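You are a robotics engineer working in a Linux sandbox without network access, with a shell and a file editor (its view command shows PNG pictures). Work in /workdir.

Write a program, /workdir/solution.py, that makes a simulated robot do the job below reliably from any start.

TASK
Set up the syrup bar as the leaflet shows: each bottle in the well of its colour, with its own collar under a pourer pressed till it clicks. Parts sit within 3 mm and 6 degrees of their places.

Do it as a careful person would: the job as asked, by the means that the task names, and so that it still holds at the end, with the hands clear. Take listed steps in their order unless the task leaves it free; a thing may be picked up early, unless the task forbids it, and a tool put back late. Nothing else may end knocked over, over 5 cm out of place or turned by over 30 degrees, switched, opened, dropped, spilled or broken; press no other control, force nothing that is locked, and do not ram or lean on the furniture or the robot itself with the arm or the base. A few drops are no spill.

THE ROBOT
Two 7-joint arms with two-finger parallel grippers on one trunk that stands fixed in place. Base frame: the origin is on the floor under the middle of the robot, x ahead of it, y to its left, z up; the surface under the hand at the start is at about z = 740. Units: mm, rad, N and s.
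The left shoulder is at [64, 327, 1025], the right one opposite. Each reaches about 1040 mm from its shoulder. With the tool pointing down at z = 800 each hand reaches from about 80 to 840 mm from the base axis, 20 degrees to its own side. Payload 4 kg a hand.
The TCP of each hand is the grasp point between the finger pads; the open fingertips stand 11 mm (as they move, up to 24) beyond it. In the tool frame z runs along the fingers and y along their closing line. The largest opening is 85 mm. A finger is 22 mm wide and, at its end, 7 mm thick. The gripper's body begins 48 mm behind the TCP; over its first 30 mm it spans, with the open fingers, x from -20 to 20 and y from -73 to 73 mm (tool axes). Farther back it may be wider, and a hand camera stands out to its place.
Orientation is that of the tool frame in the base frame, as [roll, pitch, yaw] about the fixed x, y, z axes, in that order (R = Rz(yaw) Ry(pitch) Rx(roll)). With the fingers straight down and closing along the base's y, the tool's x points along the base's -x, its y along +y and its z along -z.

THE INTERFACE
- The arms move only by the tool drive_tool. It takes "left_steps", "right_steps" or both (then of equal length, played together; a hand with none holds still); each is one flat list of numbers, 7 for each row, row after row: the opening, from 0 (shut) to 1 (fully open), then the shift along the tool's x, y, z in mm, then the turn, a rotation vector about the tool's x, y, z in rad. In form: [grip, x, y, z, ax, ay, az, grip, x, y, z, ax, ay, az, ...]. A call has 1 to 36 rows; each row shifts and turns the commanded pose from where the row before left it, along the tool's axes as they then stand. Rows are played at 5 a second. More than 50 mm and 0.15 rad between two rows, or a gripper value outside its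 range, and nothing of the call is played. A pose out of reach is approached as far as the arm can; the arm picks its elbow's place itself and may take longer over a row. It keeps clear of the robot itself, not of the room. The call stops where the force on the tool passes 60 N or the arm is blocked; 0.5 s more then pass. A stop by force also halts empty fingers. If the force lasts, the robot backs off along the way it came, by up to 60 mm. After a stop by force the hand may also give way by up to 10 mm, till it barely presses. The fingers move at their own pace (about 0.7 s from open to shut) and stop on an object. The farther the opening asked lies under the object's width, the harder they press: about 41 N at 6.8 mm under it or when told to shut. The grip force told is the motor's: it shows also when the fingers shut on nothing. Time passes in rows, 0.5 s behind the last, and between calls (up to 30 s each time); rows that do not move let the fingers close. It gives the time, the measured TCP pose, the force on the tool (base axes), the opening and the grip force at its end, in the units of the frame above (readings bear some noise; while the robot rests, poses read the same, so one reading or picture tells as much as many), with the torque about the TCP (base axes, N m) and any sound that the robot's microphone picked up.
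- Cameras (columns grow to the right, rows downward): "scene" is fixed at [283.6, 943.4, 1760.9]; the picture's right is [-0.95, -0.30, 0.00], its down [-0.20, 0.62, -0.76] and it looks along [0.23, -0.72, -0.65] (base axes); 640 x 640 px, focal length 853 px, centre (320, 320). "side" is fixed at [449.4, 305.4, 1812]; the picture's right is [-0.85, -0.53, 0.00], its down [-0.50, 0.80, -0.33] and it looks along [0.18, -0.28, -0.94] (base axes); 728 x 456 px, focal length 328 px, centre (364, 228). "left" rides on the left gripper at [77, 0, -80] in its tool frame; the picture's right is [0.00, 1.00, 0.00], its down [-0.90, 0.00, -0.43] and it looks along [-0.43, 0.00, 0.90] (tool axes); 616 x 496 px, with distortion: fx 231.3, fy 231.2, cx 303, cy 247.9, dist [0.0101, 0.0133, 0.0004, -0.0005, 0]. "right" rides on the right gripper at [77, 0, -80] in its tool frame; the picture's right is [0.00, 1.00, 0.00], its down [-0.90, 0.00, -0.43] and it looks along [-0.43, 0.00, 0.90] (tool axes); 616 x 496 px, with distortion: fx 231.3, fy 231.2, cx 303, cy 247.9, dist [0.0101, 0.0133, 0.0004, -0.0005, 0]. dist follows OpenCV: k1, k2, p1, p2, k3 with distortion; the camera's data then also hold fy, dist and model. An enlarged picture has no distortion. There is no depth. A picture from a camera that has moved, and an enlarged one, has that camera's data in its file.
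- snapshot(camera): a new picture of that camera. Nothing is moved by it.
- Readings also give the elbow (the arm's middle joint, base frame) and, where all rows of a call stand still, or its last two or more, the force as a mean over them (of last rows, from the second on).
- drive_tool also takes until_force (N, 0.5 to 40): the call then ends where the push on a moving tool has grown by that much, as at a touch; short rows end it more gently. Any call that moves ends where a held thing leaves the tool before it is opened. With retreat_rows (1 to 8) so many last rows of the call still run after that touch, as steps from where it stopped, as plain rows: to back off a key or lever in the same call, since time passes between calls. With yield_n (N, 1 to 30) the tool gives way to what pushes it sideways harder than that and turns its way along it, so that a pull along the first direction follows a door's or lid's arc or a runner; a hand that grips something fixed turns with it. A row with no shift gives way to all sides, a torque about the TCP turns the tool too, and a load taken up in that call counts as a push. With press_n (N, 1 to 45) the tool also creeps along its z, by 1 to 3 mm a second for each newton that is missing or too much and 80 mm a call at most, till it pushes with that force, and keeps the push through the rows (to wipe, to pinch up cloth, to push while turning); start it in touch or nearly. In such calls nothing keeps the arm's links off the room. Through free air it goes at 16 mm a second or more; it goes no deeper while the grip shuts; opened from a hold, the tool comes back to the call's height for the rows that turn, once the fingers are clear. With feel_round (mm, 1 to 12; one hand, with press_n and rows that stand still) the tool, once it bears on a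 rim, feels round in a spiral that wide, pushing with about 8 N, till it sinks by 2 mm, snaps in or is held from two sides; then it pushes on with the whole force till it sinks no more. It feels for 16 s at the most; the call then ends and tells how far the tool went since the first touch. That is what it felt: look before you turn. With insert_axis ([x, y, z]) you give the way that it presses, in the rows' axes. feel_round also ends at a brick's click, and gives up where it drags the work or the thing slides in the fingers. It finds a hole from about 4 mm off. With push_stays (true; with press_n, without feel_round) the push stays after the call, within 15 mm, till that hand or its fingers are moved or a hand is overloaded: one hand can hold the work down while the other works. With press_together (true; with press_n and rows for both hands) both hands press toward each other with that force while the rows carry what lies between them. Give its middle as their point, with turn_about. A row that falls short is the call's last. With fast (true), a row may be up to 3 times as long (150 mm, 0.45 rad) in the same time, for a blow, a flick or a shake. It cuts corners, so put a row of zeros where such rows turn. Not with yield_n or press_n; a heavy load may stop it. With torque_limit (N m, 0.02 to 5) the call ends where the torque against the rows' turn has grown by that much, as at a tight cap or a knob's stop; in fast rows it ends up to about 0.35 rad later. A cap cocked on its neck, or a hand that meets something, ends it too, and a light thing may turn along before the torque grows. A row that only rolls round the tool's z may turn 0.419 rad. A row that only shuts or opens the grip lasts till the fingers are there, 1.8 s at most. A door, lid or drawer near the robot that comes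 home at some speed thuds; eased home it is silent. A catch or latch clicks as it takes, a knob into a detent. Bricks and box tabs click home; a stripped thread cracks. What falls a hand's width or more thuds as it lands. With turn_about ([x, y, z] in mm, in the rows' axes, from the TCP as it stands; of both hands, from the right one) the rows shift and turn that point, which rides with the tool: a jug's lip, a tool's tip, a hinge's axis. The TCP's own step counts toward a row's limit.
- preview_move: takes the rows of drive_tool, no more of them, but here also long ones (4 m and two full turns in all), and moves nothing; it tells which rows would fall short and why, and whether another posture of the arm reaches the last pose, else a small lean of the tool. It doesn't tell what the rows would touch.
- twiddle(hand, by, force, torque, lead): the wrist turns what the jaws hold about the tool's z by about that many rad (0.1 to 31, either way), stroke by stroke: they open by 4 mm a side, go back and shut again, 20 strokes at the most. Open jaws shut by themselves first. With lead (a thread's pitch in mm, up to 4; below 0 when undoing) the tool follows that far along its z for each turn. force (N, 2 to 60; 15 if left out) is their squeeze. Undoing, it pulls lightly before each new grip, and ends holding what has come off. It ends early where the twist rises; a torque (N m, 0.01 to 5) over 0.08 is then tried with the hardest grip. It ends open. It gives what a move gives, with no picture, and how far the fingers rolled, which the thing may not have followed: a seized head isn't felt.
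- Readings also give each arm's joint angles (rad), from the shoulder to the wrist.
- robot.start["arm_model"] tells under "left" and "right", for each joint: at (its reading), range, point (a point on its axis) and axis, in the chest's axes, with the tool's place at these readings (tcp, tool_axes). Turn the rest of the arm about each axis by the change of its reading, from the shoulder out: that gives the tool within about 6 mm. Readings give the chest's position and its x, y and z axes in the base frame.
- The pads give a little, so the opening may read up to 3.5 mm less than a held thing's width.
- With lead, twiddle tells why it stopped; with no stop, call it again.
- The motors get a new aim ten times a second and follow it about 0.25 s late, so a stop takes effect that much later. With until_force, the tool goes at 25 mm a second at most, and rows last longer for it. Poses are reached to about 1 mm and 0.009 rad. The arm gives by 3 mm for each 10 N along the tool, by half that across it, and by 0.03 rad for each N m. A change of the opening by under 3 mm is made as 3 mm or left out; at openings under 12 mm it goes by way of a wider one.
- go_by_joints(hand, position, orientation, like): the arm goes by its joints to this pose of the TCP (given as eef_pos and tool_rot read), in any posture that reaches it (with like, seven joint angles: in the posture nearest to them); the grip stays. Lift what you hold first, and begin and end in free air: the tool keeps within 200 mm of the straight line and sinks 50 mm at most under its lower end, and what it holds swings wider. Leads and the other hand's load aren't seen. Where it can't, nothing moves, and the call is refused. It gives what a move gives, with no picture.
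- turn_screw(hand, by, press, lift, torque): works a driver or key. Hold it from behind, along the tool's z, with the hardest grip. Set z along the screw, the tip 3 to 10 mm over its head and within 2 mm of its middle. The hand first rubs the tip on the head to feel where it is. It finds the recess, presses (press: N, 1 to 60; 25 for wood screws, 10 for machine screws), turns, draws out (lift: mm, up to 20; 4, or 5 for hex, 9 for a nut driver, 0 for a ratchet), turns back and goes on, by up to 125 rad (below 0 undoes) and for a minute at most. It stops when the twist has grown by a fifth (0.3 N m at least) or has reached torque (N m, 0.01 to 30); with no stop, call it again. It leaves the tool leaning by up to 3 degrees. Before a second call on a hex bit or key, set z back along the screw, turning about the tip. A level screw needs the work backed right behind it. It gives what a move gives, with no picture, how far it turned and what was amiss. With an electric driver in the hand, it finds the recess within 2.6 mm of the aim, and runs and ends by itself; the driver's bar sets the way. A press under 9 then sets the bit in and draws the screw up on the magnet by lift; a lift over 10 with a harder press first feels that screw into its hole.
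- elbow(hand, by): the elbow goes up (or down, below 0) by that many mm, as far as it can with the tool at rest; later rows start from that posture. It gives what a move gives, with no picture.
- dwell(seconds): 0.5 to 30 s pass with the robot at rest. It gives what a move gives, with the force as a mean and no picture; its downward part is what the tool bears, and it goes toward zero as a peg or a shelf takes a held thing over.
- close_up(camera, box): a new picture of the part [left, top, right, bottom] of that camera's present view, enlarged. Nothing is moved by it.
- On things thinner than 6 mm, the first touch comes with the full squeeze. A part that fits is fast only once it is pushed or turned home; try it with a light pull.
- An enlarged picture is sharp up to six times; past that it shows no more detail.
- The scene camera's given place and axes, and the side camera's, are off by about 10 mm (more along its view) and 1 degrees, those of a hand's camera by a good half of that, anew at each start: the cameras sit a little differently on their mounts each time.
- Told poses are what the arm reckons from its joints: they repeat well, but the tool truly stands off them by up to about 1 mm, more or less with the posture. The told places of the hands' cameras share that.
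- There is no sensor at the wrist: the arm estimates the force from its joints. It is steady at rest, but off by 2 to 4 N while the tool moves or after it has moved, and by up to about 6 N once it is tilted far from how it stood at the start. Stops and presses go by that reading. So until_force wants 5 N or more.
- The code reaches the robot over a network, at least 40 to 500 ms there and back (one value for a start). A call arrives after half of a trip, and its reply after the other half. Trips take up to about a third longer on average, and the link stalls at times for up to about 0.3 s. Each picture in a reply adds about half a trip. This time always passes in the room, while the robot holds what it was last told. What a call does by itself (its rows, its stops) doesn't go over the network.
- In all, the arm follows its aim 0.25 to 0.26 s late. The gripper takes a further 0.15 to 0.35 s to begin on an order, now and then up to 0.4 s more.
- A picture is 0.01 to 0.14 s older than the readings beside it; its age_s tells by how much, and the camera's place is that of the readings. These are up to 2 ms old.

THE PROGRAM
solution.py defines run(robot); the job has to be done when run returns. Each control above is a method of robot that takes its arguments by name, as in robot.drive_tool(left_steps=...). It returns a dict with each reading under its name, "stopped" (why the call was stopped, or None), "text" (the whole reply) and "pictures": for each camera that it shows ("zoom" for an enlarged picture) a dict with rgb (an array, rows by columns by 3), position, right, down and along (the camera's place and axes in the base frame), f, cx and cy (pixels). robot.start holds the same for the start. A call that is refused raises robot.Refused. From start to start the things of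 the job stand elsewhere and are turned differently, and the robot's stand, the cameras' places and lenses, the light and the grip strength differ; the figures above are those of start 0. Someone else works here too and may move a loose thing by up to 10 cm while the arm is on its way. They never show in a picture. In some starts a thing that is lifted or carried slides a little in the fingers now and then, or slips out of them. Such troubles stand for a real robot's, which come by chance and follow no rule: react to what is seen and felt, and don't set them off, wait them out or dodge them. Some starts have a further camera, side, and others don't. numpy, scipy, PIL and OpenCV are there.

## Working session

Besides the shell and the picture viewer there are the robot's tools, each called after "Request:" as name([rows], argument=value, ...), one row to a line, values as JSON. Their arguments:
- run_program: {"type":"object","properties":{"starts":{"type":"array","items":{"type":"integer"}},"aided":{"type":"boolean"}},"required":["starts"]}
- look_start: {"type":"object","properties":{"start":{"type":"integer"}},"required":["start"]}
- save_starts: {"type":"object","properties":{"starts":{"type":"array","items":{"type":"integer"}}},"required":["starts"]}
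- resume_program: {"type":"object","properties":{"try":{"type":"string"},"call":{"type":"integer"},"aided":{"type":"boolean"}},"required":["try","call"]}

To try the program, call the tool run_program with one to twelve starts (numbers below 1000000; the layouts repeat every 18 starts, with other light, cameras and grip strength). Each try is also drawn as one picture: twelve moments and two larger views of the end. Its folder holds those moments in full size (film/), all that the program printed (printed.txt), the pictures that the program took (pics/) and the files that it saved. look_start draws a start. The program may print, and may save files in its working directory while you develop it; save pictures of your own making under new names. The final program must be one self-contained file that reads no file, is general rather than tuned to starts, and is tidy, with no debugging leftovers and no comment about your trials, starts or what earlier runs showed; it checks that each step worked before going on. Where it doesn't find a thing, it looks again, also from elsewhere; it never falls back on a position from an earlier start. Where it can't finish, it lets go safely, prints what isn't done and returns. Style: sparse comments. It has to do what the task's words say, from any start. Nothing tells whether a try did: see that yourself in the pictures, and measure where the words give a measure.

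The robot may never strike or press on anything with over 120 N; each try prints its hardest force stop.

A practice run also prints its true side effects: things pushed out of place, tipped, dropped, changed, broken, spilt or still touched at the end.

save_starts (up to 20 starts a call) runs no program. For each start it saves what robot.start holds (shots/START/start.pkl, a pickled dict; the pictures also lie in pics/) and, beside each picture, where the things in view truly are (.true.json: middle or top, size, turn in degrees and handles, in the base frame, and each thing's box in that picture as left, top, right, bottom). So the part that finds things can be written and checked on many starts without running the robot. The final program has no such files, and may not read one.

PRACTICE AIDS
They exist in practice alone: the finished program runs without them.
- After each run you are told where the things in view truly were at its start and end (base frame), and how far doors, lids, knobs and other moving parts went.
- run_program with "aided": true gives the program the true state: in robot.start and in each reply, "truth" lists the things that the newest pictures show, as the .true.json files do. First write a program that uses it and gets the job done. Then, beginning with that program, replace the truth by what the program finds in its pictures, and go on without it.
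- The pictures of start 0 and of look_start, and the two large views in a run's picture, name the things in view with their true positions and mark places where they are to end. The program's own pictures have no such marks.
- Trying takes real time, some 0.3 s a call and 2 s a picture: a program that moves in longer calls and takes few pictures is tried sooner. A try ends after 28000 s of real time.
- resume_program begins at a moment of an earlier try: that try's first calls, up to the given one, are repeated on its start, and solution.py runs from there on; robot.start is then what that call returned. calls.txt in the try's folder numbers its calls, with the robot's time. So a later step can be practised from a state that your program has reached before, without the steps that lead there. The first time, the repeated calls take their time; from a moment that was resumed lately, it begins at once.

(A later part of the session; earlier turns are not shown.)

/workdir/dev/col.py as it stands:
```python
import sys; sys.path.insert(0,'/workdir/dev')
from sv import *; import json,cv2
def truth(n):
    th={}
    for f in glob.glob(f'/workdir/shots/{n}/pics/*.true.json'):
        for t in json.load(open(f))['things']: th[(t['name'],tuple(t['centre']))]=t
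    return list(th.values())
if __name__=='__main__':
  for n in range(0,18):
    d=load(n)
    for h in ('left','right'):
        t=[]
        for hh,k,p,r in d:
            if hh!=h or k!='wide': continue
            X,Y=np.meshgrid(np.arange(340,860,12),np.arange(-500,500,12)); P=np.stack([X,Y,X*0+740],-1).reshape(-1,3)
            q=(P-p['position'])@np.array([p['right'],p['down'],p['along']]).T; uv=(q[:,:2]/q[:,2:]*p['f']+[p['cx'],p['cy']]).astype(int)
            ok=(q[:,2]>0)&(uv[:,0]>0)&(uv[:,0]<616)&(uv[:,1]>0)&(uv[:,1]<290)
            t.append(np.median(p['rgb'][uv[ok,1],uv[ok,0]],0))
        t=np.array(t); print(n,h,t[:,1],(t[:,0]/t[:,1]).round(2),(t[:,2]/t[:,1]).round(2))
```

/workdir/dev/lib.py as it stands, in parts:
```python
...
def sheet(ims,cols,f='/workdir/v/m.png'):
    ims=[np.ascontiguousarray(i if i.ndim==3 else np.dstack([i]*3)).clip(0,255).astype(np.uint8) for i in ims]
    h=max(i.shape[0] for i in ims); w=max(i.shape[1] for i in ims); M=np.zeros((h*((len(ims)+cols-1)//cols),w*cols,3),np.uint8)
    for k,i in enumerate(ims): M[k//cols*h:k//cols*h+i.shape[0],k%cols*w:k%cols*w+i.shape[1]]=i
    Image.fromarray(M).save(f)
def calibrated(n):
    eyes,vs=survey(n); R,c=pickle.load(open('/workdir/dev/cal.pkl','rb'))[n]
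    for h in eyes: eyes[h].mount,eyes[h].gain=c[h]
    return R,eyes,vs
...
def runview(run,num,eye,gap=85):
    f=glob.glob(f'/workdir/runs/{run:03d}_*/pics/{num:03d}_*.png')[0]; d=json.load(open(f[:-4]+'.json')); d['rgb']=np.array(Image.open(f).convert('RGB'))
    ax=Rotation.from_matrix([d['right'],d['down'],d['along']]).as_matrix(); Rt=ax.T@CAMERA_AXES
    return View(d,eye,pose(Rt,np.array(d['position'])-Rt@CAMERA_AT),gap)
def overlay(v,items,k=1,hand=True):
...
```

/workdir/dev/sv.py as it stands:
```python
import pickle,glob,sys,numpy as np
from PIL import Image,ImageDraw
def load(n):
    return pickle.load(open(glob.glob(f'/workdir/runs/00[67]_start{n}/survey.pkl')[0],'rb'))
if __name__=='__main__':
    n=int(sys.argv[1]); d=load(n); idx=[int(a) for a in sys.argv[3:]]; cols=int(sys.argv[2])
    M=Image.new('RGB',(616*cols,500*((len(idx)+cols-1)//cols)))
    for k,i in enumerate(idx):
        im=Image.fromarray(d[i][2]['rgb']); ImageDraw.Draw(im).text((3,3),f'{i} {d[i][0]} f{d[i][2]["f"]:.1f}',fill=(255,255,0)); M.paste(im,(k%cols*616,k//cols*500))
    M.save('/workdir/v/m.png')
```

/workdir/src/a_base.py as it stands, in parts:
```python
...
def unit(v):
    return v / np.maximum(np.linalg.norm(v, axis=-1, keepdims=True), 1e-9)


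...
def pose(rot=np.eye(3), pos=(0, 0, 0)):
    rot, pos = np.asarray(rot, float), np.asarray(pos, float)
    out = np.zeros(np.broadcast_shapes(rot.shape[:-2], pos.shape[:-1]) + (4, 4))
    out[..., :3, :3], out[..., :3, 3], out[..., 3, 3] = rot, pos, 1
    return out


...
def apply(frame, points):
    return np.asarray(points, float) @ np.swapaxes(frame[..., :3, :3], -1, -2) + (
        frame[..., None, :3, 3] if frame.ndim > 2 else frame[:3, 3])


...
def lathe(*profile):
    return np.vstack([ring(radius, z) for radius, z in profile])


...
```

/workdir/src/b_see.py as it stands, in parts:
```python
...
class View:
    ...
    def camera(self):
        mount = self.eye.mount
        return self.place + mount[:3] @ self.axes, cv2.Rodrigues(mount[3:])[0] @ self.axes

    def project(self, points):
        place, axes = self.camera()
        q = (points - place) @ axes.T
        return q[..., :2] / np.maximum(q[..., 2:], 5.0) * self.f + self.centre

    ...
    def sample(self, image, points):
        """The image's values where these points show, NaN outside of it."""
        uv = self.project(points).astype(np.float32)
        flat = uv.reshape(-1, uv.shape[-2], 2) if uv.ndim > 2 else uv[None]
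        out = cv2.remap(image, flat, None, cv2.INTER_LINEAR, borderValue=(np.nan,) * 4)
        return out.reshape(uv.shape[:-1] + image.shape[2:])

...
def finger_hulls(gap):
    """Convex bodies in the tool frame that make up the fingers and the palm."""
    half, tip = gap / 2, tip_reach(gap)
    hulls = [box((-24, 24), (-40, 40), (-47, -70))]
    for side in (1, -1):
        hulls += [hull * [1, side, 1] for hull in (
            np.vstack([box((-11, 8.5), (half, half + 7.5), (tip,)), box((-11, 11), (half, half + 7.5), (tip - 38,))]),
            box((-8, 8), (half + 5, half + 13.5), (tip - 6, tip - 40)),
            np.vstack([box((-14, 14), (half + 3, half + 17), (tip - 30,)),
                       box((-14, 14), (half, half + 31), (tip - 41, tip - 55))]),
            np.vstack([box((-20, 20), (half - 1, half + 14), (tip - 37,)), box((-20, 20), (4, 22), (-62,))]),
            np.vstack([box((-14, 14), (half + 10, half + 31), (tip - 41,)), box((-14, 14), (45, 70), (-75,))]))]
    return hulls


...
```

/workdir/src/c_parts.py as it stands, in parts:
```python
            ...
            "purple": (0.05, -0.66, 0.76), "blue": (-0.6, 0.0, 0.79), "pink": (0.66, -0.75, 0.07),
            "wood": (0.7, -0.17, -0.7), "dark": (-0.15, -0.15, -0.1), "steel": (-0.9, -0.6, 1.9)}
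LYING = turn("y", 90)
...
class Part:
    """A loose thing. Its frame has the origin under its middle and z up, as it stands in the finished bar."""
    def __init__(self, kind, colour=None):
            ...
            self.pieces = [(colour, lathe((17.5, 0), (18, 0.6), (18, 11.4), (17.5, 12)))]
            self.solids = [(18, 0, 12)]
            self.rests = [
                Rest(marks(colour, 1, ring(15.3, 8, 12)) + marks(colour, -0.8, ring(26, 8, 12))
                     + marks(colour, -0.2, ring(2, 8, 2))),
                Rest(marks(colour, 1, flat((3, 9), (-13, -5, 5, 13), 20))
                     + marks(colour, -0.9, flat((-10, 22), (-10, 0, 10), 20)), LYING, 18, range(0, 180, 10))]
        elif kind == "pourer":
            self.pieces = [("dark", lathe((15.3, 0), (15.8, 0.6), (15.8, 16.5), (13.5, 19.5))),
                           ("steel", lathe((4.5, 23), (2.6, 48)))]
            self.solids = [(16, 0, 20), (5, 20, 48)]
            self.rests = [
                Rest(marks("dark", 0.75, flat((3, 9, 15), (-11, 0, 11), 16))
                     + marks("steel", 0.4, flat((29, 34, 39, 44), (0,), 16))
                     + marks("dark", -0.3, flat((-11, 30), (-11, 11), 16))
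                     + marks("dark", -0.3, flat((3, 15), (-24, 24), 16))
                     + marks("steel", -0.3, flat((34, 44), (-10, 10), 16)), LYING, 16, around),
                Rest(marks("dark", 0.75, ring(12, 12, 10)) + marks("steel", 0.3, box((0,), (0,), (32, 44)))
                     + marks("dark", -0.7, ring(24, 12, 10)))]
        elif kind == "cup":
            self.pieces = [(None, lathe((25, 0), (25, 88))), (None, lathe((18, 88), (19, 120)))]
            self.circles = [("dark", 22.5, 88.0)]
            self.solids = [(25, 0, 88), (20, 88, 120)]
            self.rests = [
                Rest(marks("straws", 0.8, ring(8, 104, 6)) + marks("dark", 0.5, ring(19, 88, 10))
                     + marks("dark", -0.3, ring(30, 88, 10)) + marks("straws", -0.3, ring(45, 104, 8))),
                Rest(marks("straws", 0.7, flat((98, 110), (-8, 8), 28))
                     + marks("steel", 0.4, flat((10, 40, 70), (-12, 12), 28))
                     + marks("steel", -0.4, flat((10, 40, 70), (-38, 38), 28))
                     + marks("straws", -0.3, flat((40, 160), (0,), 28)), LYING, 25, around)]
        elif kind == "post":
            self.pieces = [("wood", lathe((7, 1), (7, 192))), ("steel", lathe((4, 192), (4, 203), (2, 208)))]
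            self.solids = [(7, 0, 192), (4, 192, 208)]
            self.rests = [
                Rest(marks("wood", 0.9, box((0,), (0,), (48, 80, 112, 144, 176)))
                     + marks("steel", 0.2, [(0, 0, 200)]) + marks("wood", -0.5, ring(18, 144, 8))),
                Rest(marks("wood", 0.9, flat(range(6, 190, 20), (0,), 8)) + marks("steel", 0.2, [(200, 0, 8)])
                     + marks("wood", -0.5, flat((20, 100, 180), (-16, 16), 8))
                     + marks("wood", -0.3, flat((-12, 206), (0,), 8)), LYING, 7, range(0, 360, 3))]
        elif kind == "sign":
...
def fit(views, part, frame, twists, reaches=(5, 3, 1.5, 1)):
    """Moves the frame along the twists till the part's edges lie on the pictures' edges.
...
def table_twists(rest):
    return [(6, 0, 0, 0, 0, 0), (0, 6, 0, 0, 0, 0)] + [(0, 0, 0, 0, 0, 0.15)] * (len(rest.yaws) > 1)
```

View /workdir/v/m.png

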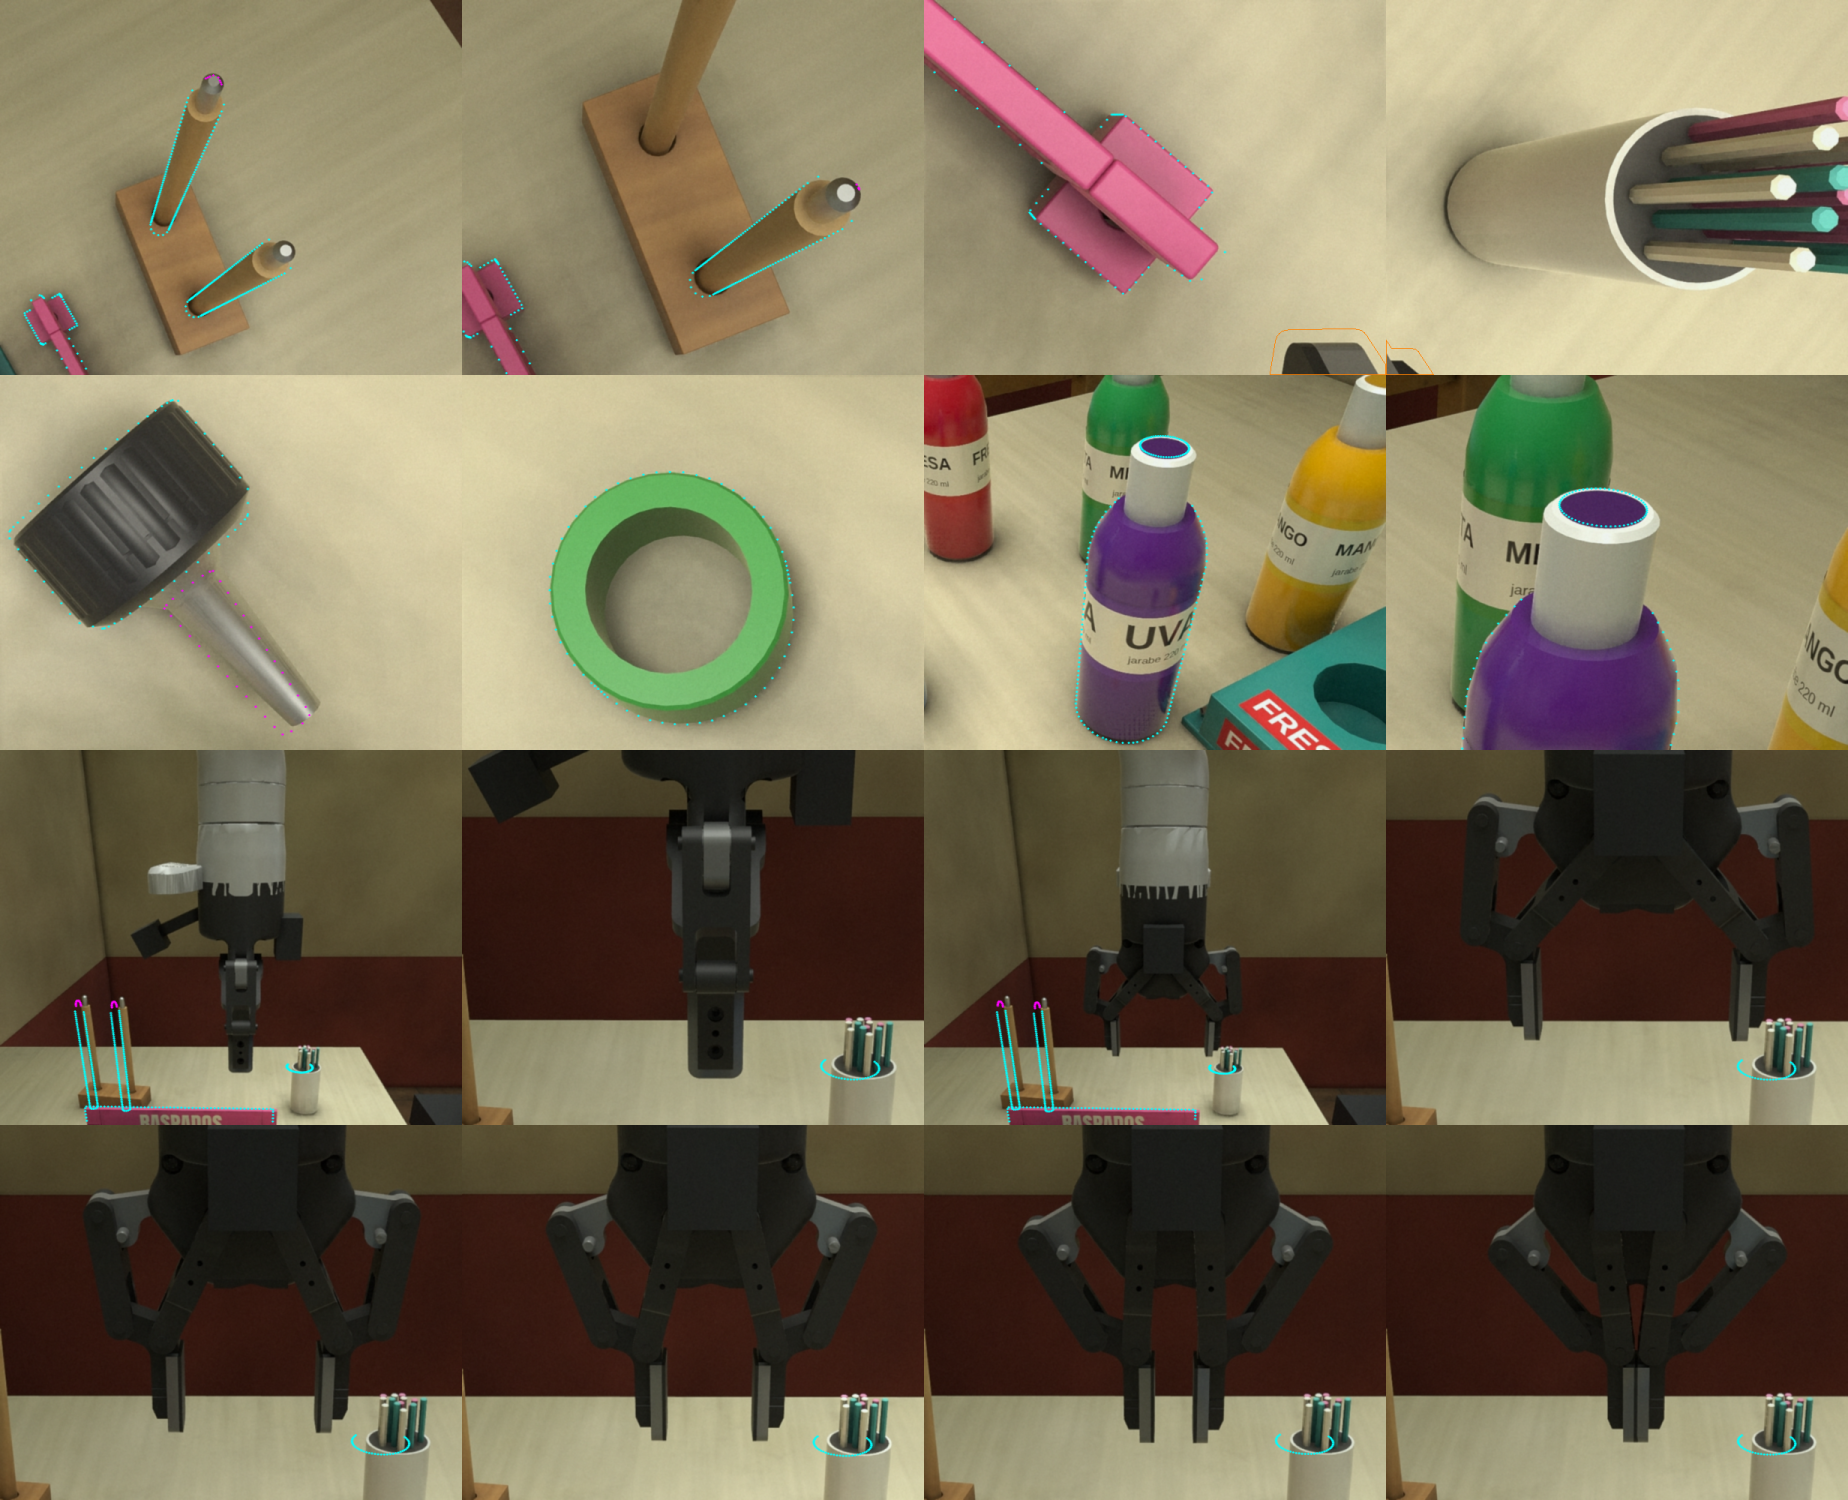

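```bash
cd /workdir/dev; python3 - <<'E'
from lib import *
R,eyes,vs=calibrated(0); _,L,f=pickle.load(open('found0.pkl','rb'))
F=min([F for k,c,F in f if k=='pourer'],key=lambda F:np.linalg.norm(F[:2,3]-[533,14])); print(F)
ims=[]
for run,n,gap in((4,76,85),(9,51,55)):
    v=runview(run,n,eyes['right'],gap); p=Part('pourer'); G,q=fit([v],p,F,table_twists(p.rest)); print(q,G[:3,3],np.degrees(np.arctan2(G[1,2],G[0,2])),G[:3,:3].T@(v.camera()[0]-G[:3,3]))
    ims.append(overlay(v,[(p,G)]))
    g=apply(G,np.stack(np.broadcast_arrays(0,np.arange(-25,25,.1)[:,None],np.arange(-5,55,.1)[None]),-1).reshape(-1,3)).reshape(500,600,3)
    im=np.nan_to_num(v.sample(v.map('rgb'),g))*170; im[::50,::5]=255; im[::5,::50]=255; ims.append(im)
    ims.append((v.map('rgb')@np.float32(CONTRAST['steel']))*200+128)
sheet(ims,3)
E
```

```text
[[ -0.     0.95  -0.32 533.11]
 [ -0.    -0.32  -0.95  14.33]
 [ -1.     0.     0.   755.92]
 [  0.     0.     0.     1.  ]]
0.5918367346938775 [533.85  15.47 755.92] -111.76874570529179 [-152.32  -16.7     6.94]
0.5681818181818182 [533.02  14.54 755.92] -106.01610949244856 [-160.66    2.72   61.28]
```

View /workdir/v/m.png

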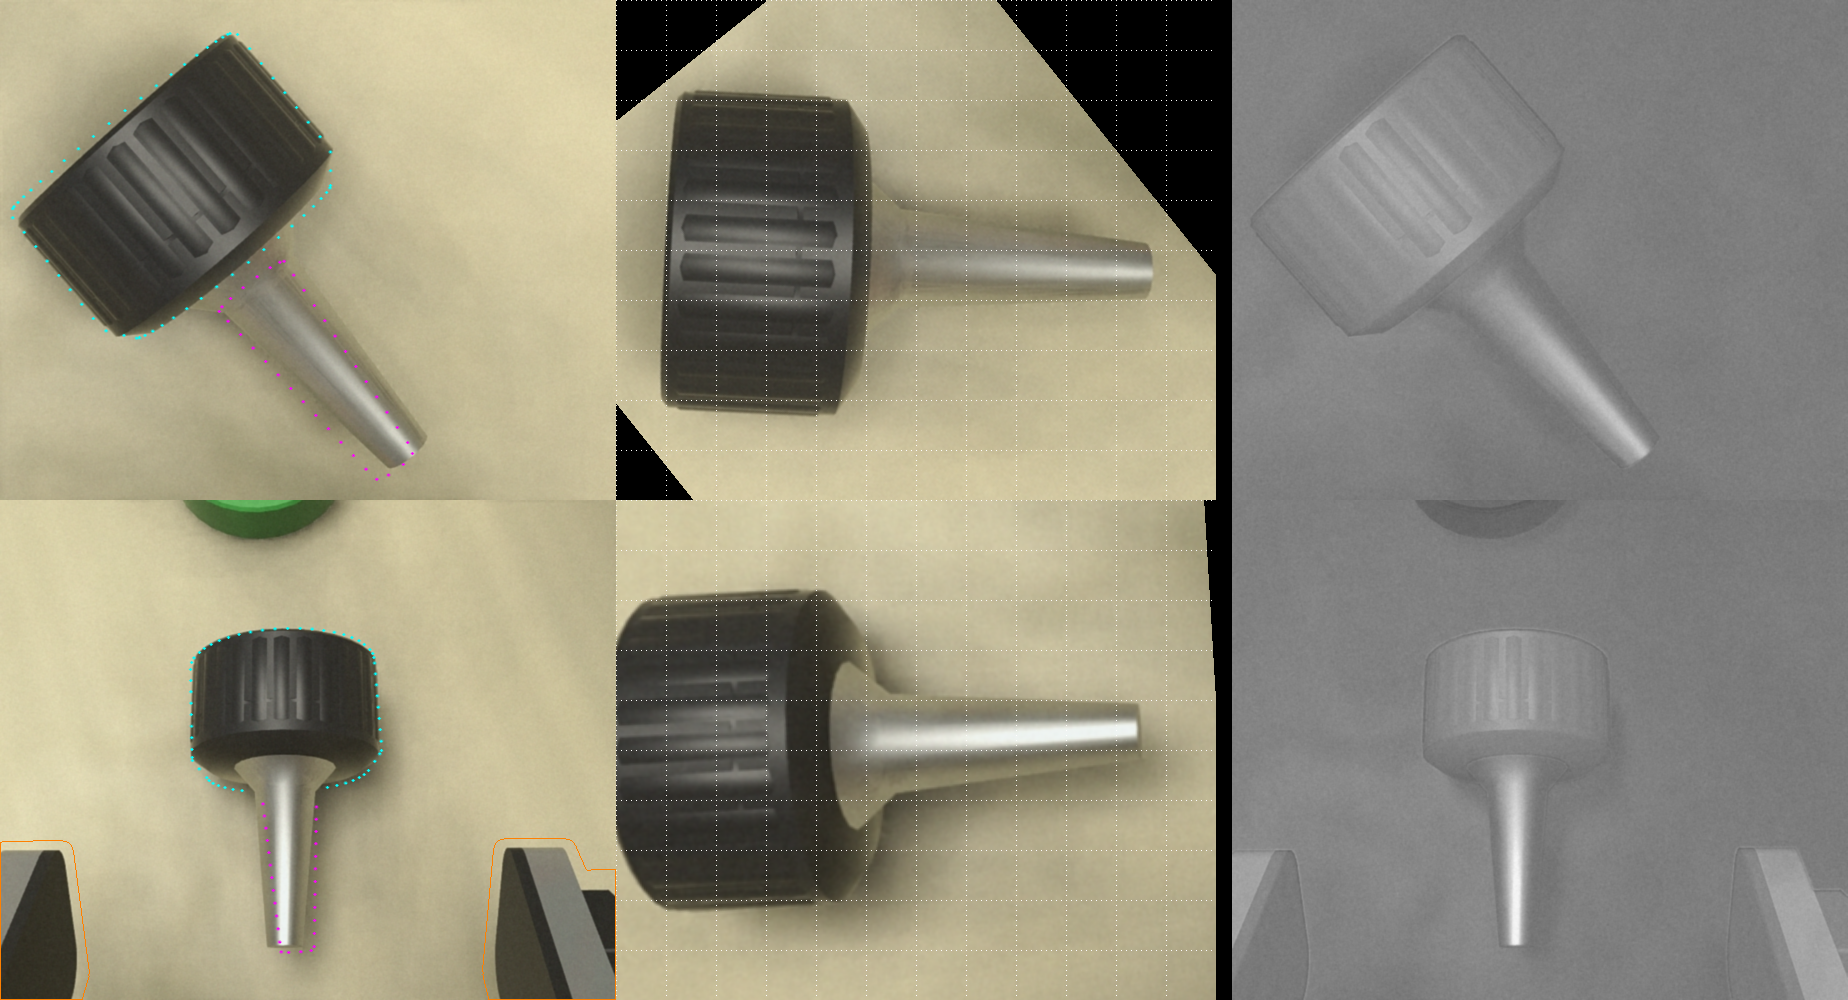

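```bash
cd /workdir; python3 - <<'E'
s=open('src/c_parts.py').read()
s=s.replace('''[("dark", lathe((15.3, 0), (15.8, 0.6), (15.8, 16.5), (13.5, 19.5))),
                           ("steel", lathe((4.5, 23), (2.6, 48)))]''','''[("dark", lathe((15.2, 0), (15.7, 0.6), (15.7, 17.3), (12, 19.5))),
                           (None, lathe((7, 20), (2.6, 48)))]''')
s=s.replace('''[("wood", lathe((7, 1), (7, 192))), ("steel", lathe((4, 192), (4, 203), (2, 208)))]''','''[("wood", lathe((7, 1), (7, 192))), (None, lathe((4, 192), (4, 203), (2, 207.9)))]
            self.circles = [("bright", 2.0, 208.0)]''')
s=s.replace('"steel": (-0.9, -0.6, 1.9)','"bright": (0.2, 0.2, 0.2)')
open('src/c_parts.py','w').write(s)
s=open('src/b_see.py').read()
s=s.replace('''box((-14, 14), (half + 3, half + 17), (tip - 30,)),
                       box((-14, 14), (half, half + 31), (tip - 41, tip - 55))''','''box((-9, 9), (half + 3, half + 17), (tip - 30,)),
                       box((-10, 10), (half, half + 29), (tip - 41, tip - 55))''').replace("box((-14, 14), (half + 10, half + 31), (tip - 41,)), box((-14, 14), (45, 70), (-75,))","box((-12, 12), (half + 10, half + 29), (tip - 43,)), box((-12, 12), (45, 70), (-75,))").replace("box((-24, 24), (-40, 40), (-47, -70))","box((-20, 20), (-38, 38), (-50, -70))")
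open('src/b_see.py','w').write(s)
E
cd dev; python3 - <<'E'
from lib import *
D=[(calibrated(n),truth(n)) for n in range(18)]
def test(kind,mod):
    E=[];Q=[]
    for (R,eyes,vs),tr in D:
        for t in tr:
            if not t['name'].endswith(kind): continue
            p=Part(kind,t['name'].split()[0] if kind=='bottle' else None); mod(p); F=pose(pos=[*t['centre'][:2],740])
            for v in vs:
                if v.f>250: continue
                u=v.project(apply(F,[0,0,p.circles[0][2]]))
                if not(40<u[0]<576 and 30<u[1]<280): continue
                G,q=fit([v],p,F,table_twists(p.rest),(2,1.5,1)); d=unit((v.camera()[0]-F[:3,3])[:2]); C=v.camera()[0]-apply(F,[0,0,p.circles[0][2]])
                E.append([np.hypot(*C[:2])/C[2],(G-F)[:2,3]@d,(G-F)[:2,3]@[d[1],-d[0]],q])
    E=np.array(E); E=E[E[:,3]>.3]; a=np.polyfit(E[:,0],E[:,1].clip(-3,3),1)
    return len(E),'slope,off',a,'rms',np.median(abs(E[:,1:3]),0),'q',E[:,3].mean().round(2)
for r,z in[(22.5,88),(23,88),(23,90),(22.5,90),(23.5,90)]:
    def mod(p): p.circles=[('dark',r,z)]; p.pieces[1]=(None,lathe((18,z),(19,120)))
    print(r,z,*test('cup',mod))
print('bottle',*test('bottle',lambda p:0))
def mod(p): p.pieces[0]=(None,p.pieces[0][1])
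print('bottle disc',*test('bottle',mod))
def mod(p): p.circles=[('dark',.1,148)]
print('bottle body',*test('bottle',mod))
print('post',*test('post',lambda p:0))
E
```

```text
22.5 88 85 slope,off [1.96 0.39] rms [1.98 0.34] q 0.98
23 88 85 slope,off [ 2.19 -0.33] rms [1.36 0.3 ] q 0.96
23 90 84 slope,off [2.4  0.32] rms [2.48 0.27] q 0.93
22.5 90 84 slope,off [1.8  1.07] rms [3.11 0.32] q 0.98
23.5 90 84 slope,off [ 2.93 -0.45] rms [1.92 0.26] q 0.77
bottle 186 slope,off [-0.07 -0.63] rms [0.76 0.4 ] q 0.58
bottle disc 187 slope,off [ 0.03 -0.36] rms [0.53 0.45] q 0.75
bottle body 123 slope,off [-0.64 -1.04] rms [1.51 0.44] q 0.38
post 15 slope,off [0.76 0.09] rms [0.42 0.44] q 0.48
```

```bash
cd /workdir; sed -i 's/self.circles = \[("dark", 22.5, 88.0)\]/self.circles = [("dark", 22.8, 86.0)]/; s/(None, lathe((25, 0), (25, 88))), (None, lathe((18, 88), (19, 120)))/(None, lathe((25, 0), (25, 86))), (None, lathe((18, 86), (19, 120)))/; s/\[(25, 0, 88), (20, 88, 120)\]/[(25, 0, 86), (20, 86, 120)]/; s/ring(19, 88, 10)/ring(19, 86, 10)/; s/ring(30, 88, 10)/ring(30, 86, 10)/' src/c_parts.py; cd dev; python3 - <<'E'
from lib import *
R,eyes,vs=calibrated(0)
ims=[]
for run,n,eye,gap,c,F in((4,82,'right',85,'purple',pose(pos=[598,209,740])),(9,25,'left',47,'red',pose(pos=[680,130,746])),(9,39,'left',36,'red',pose(pos=[680,130,746]))):
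    v=runview(run,n,eyes[eye],gap); p=Part('bottle',c); G,q=fit([v],p,F,table_twists(p.rest)); print(q,G[:3,3])
    ims.append(overlay(v,[(p,G)]))
    if n==82:
        d=unit((v.camera()[0]-G[:3,3])*[1,1,0]); s=np.cross(UP,d)
        g=G[:3,3]+np.arange(-40,40,.25)[None,:,None]*s+np.arange(155,-10,-.25)[:,None,None]*UP
        im=np.nan_to_num(v.sample(v.map('rgb'),g))*170; im[20::40,::4]=255; im[::4,::20]=255; ims.append(im[:500])
sheet(ims,4)
E
```

```text
0.5680473372781065 [597.13 209.32 740.  ]
0.7065868263473054 [680.89 129.84 746.  ]
0.4961832061068702 [680.78 129.86 746.  ]
```

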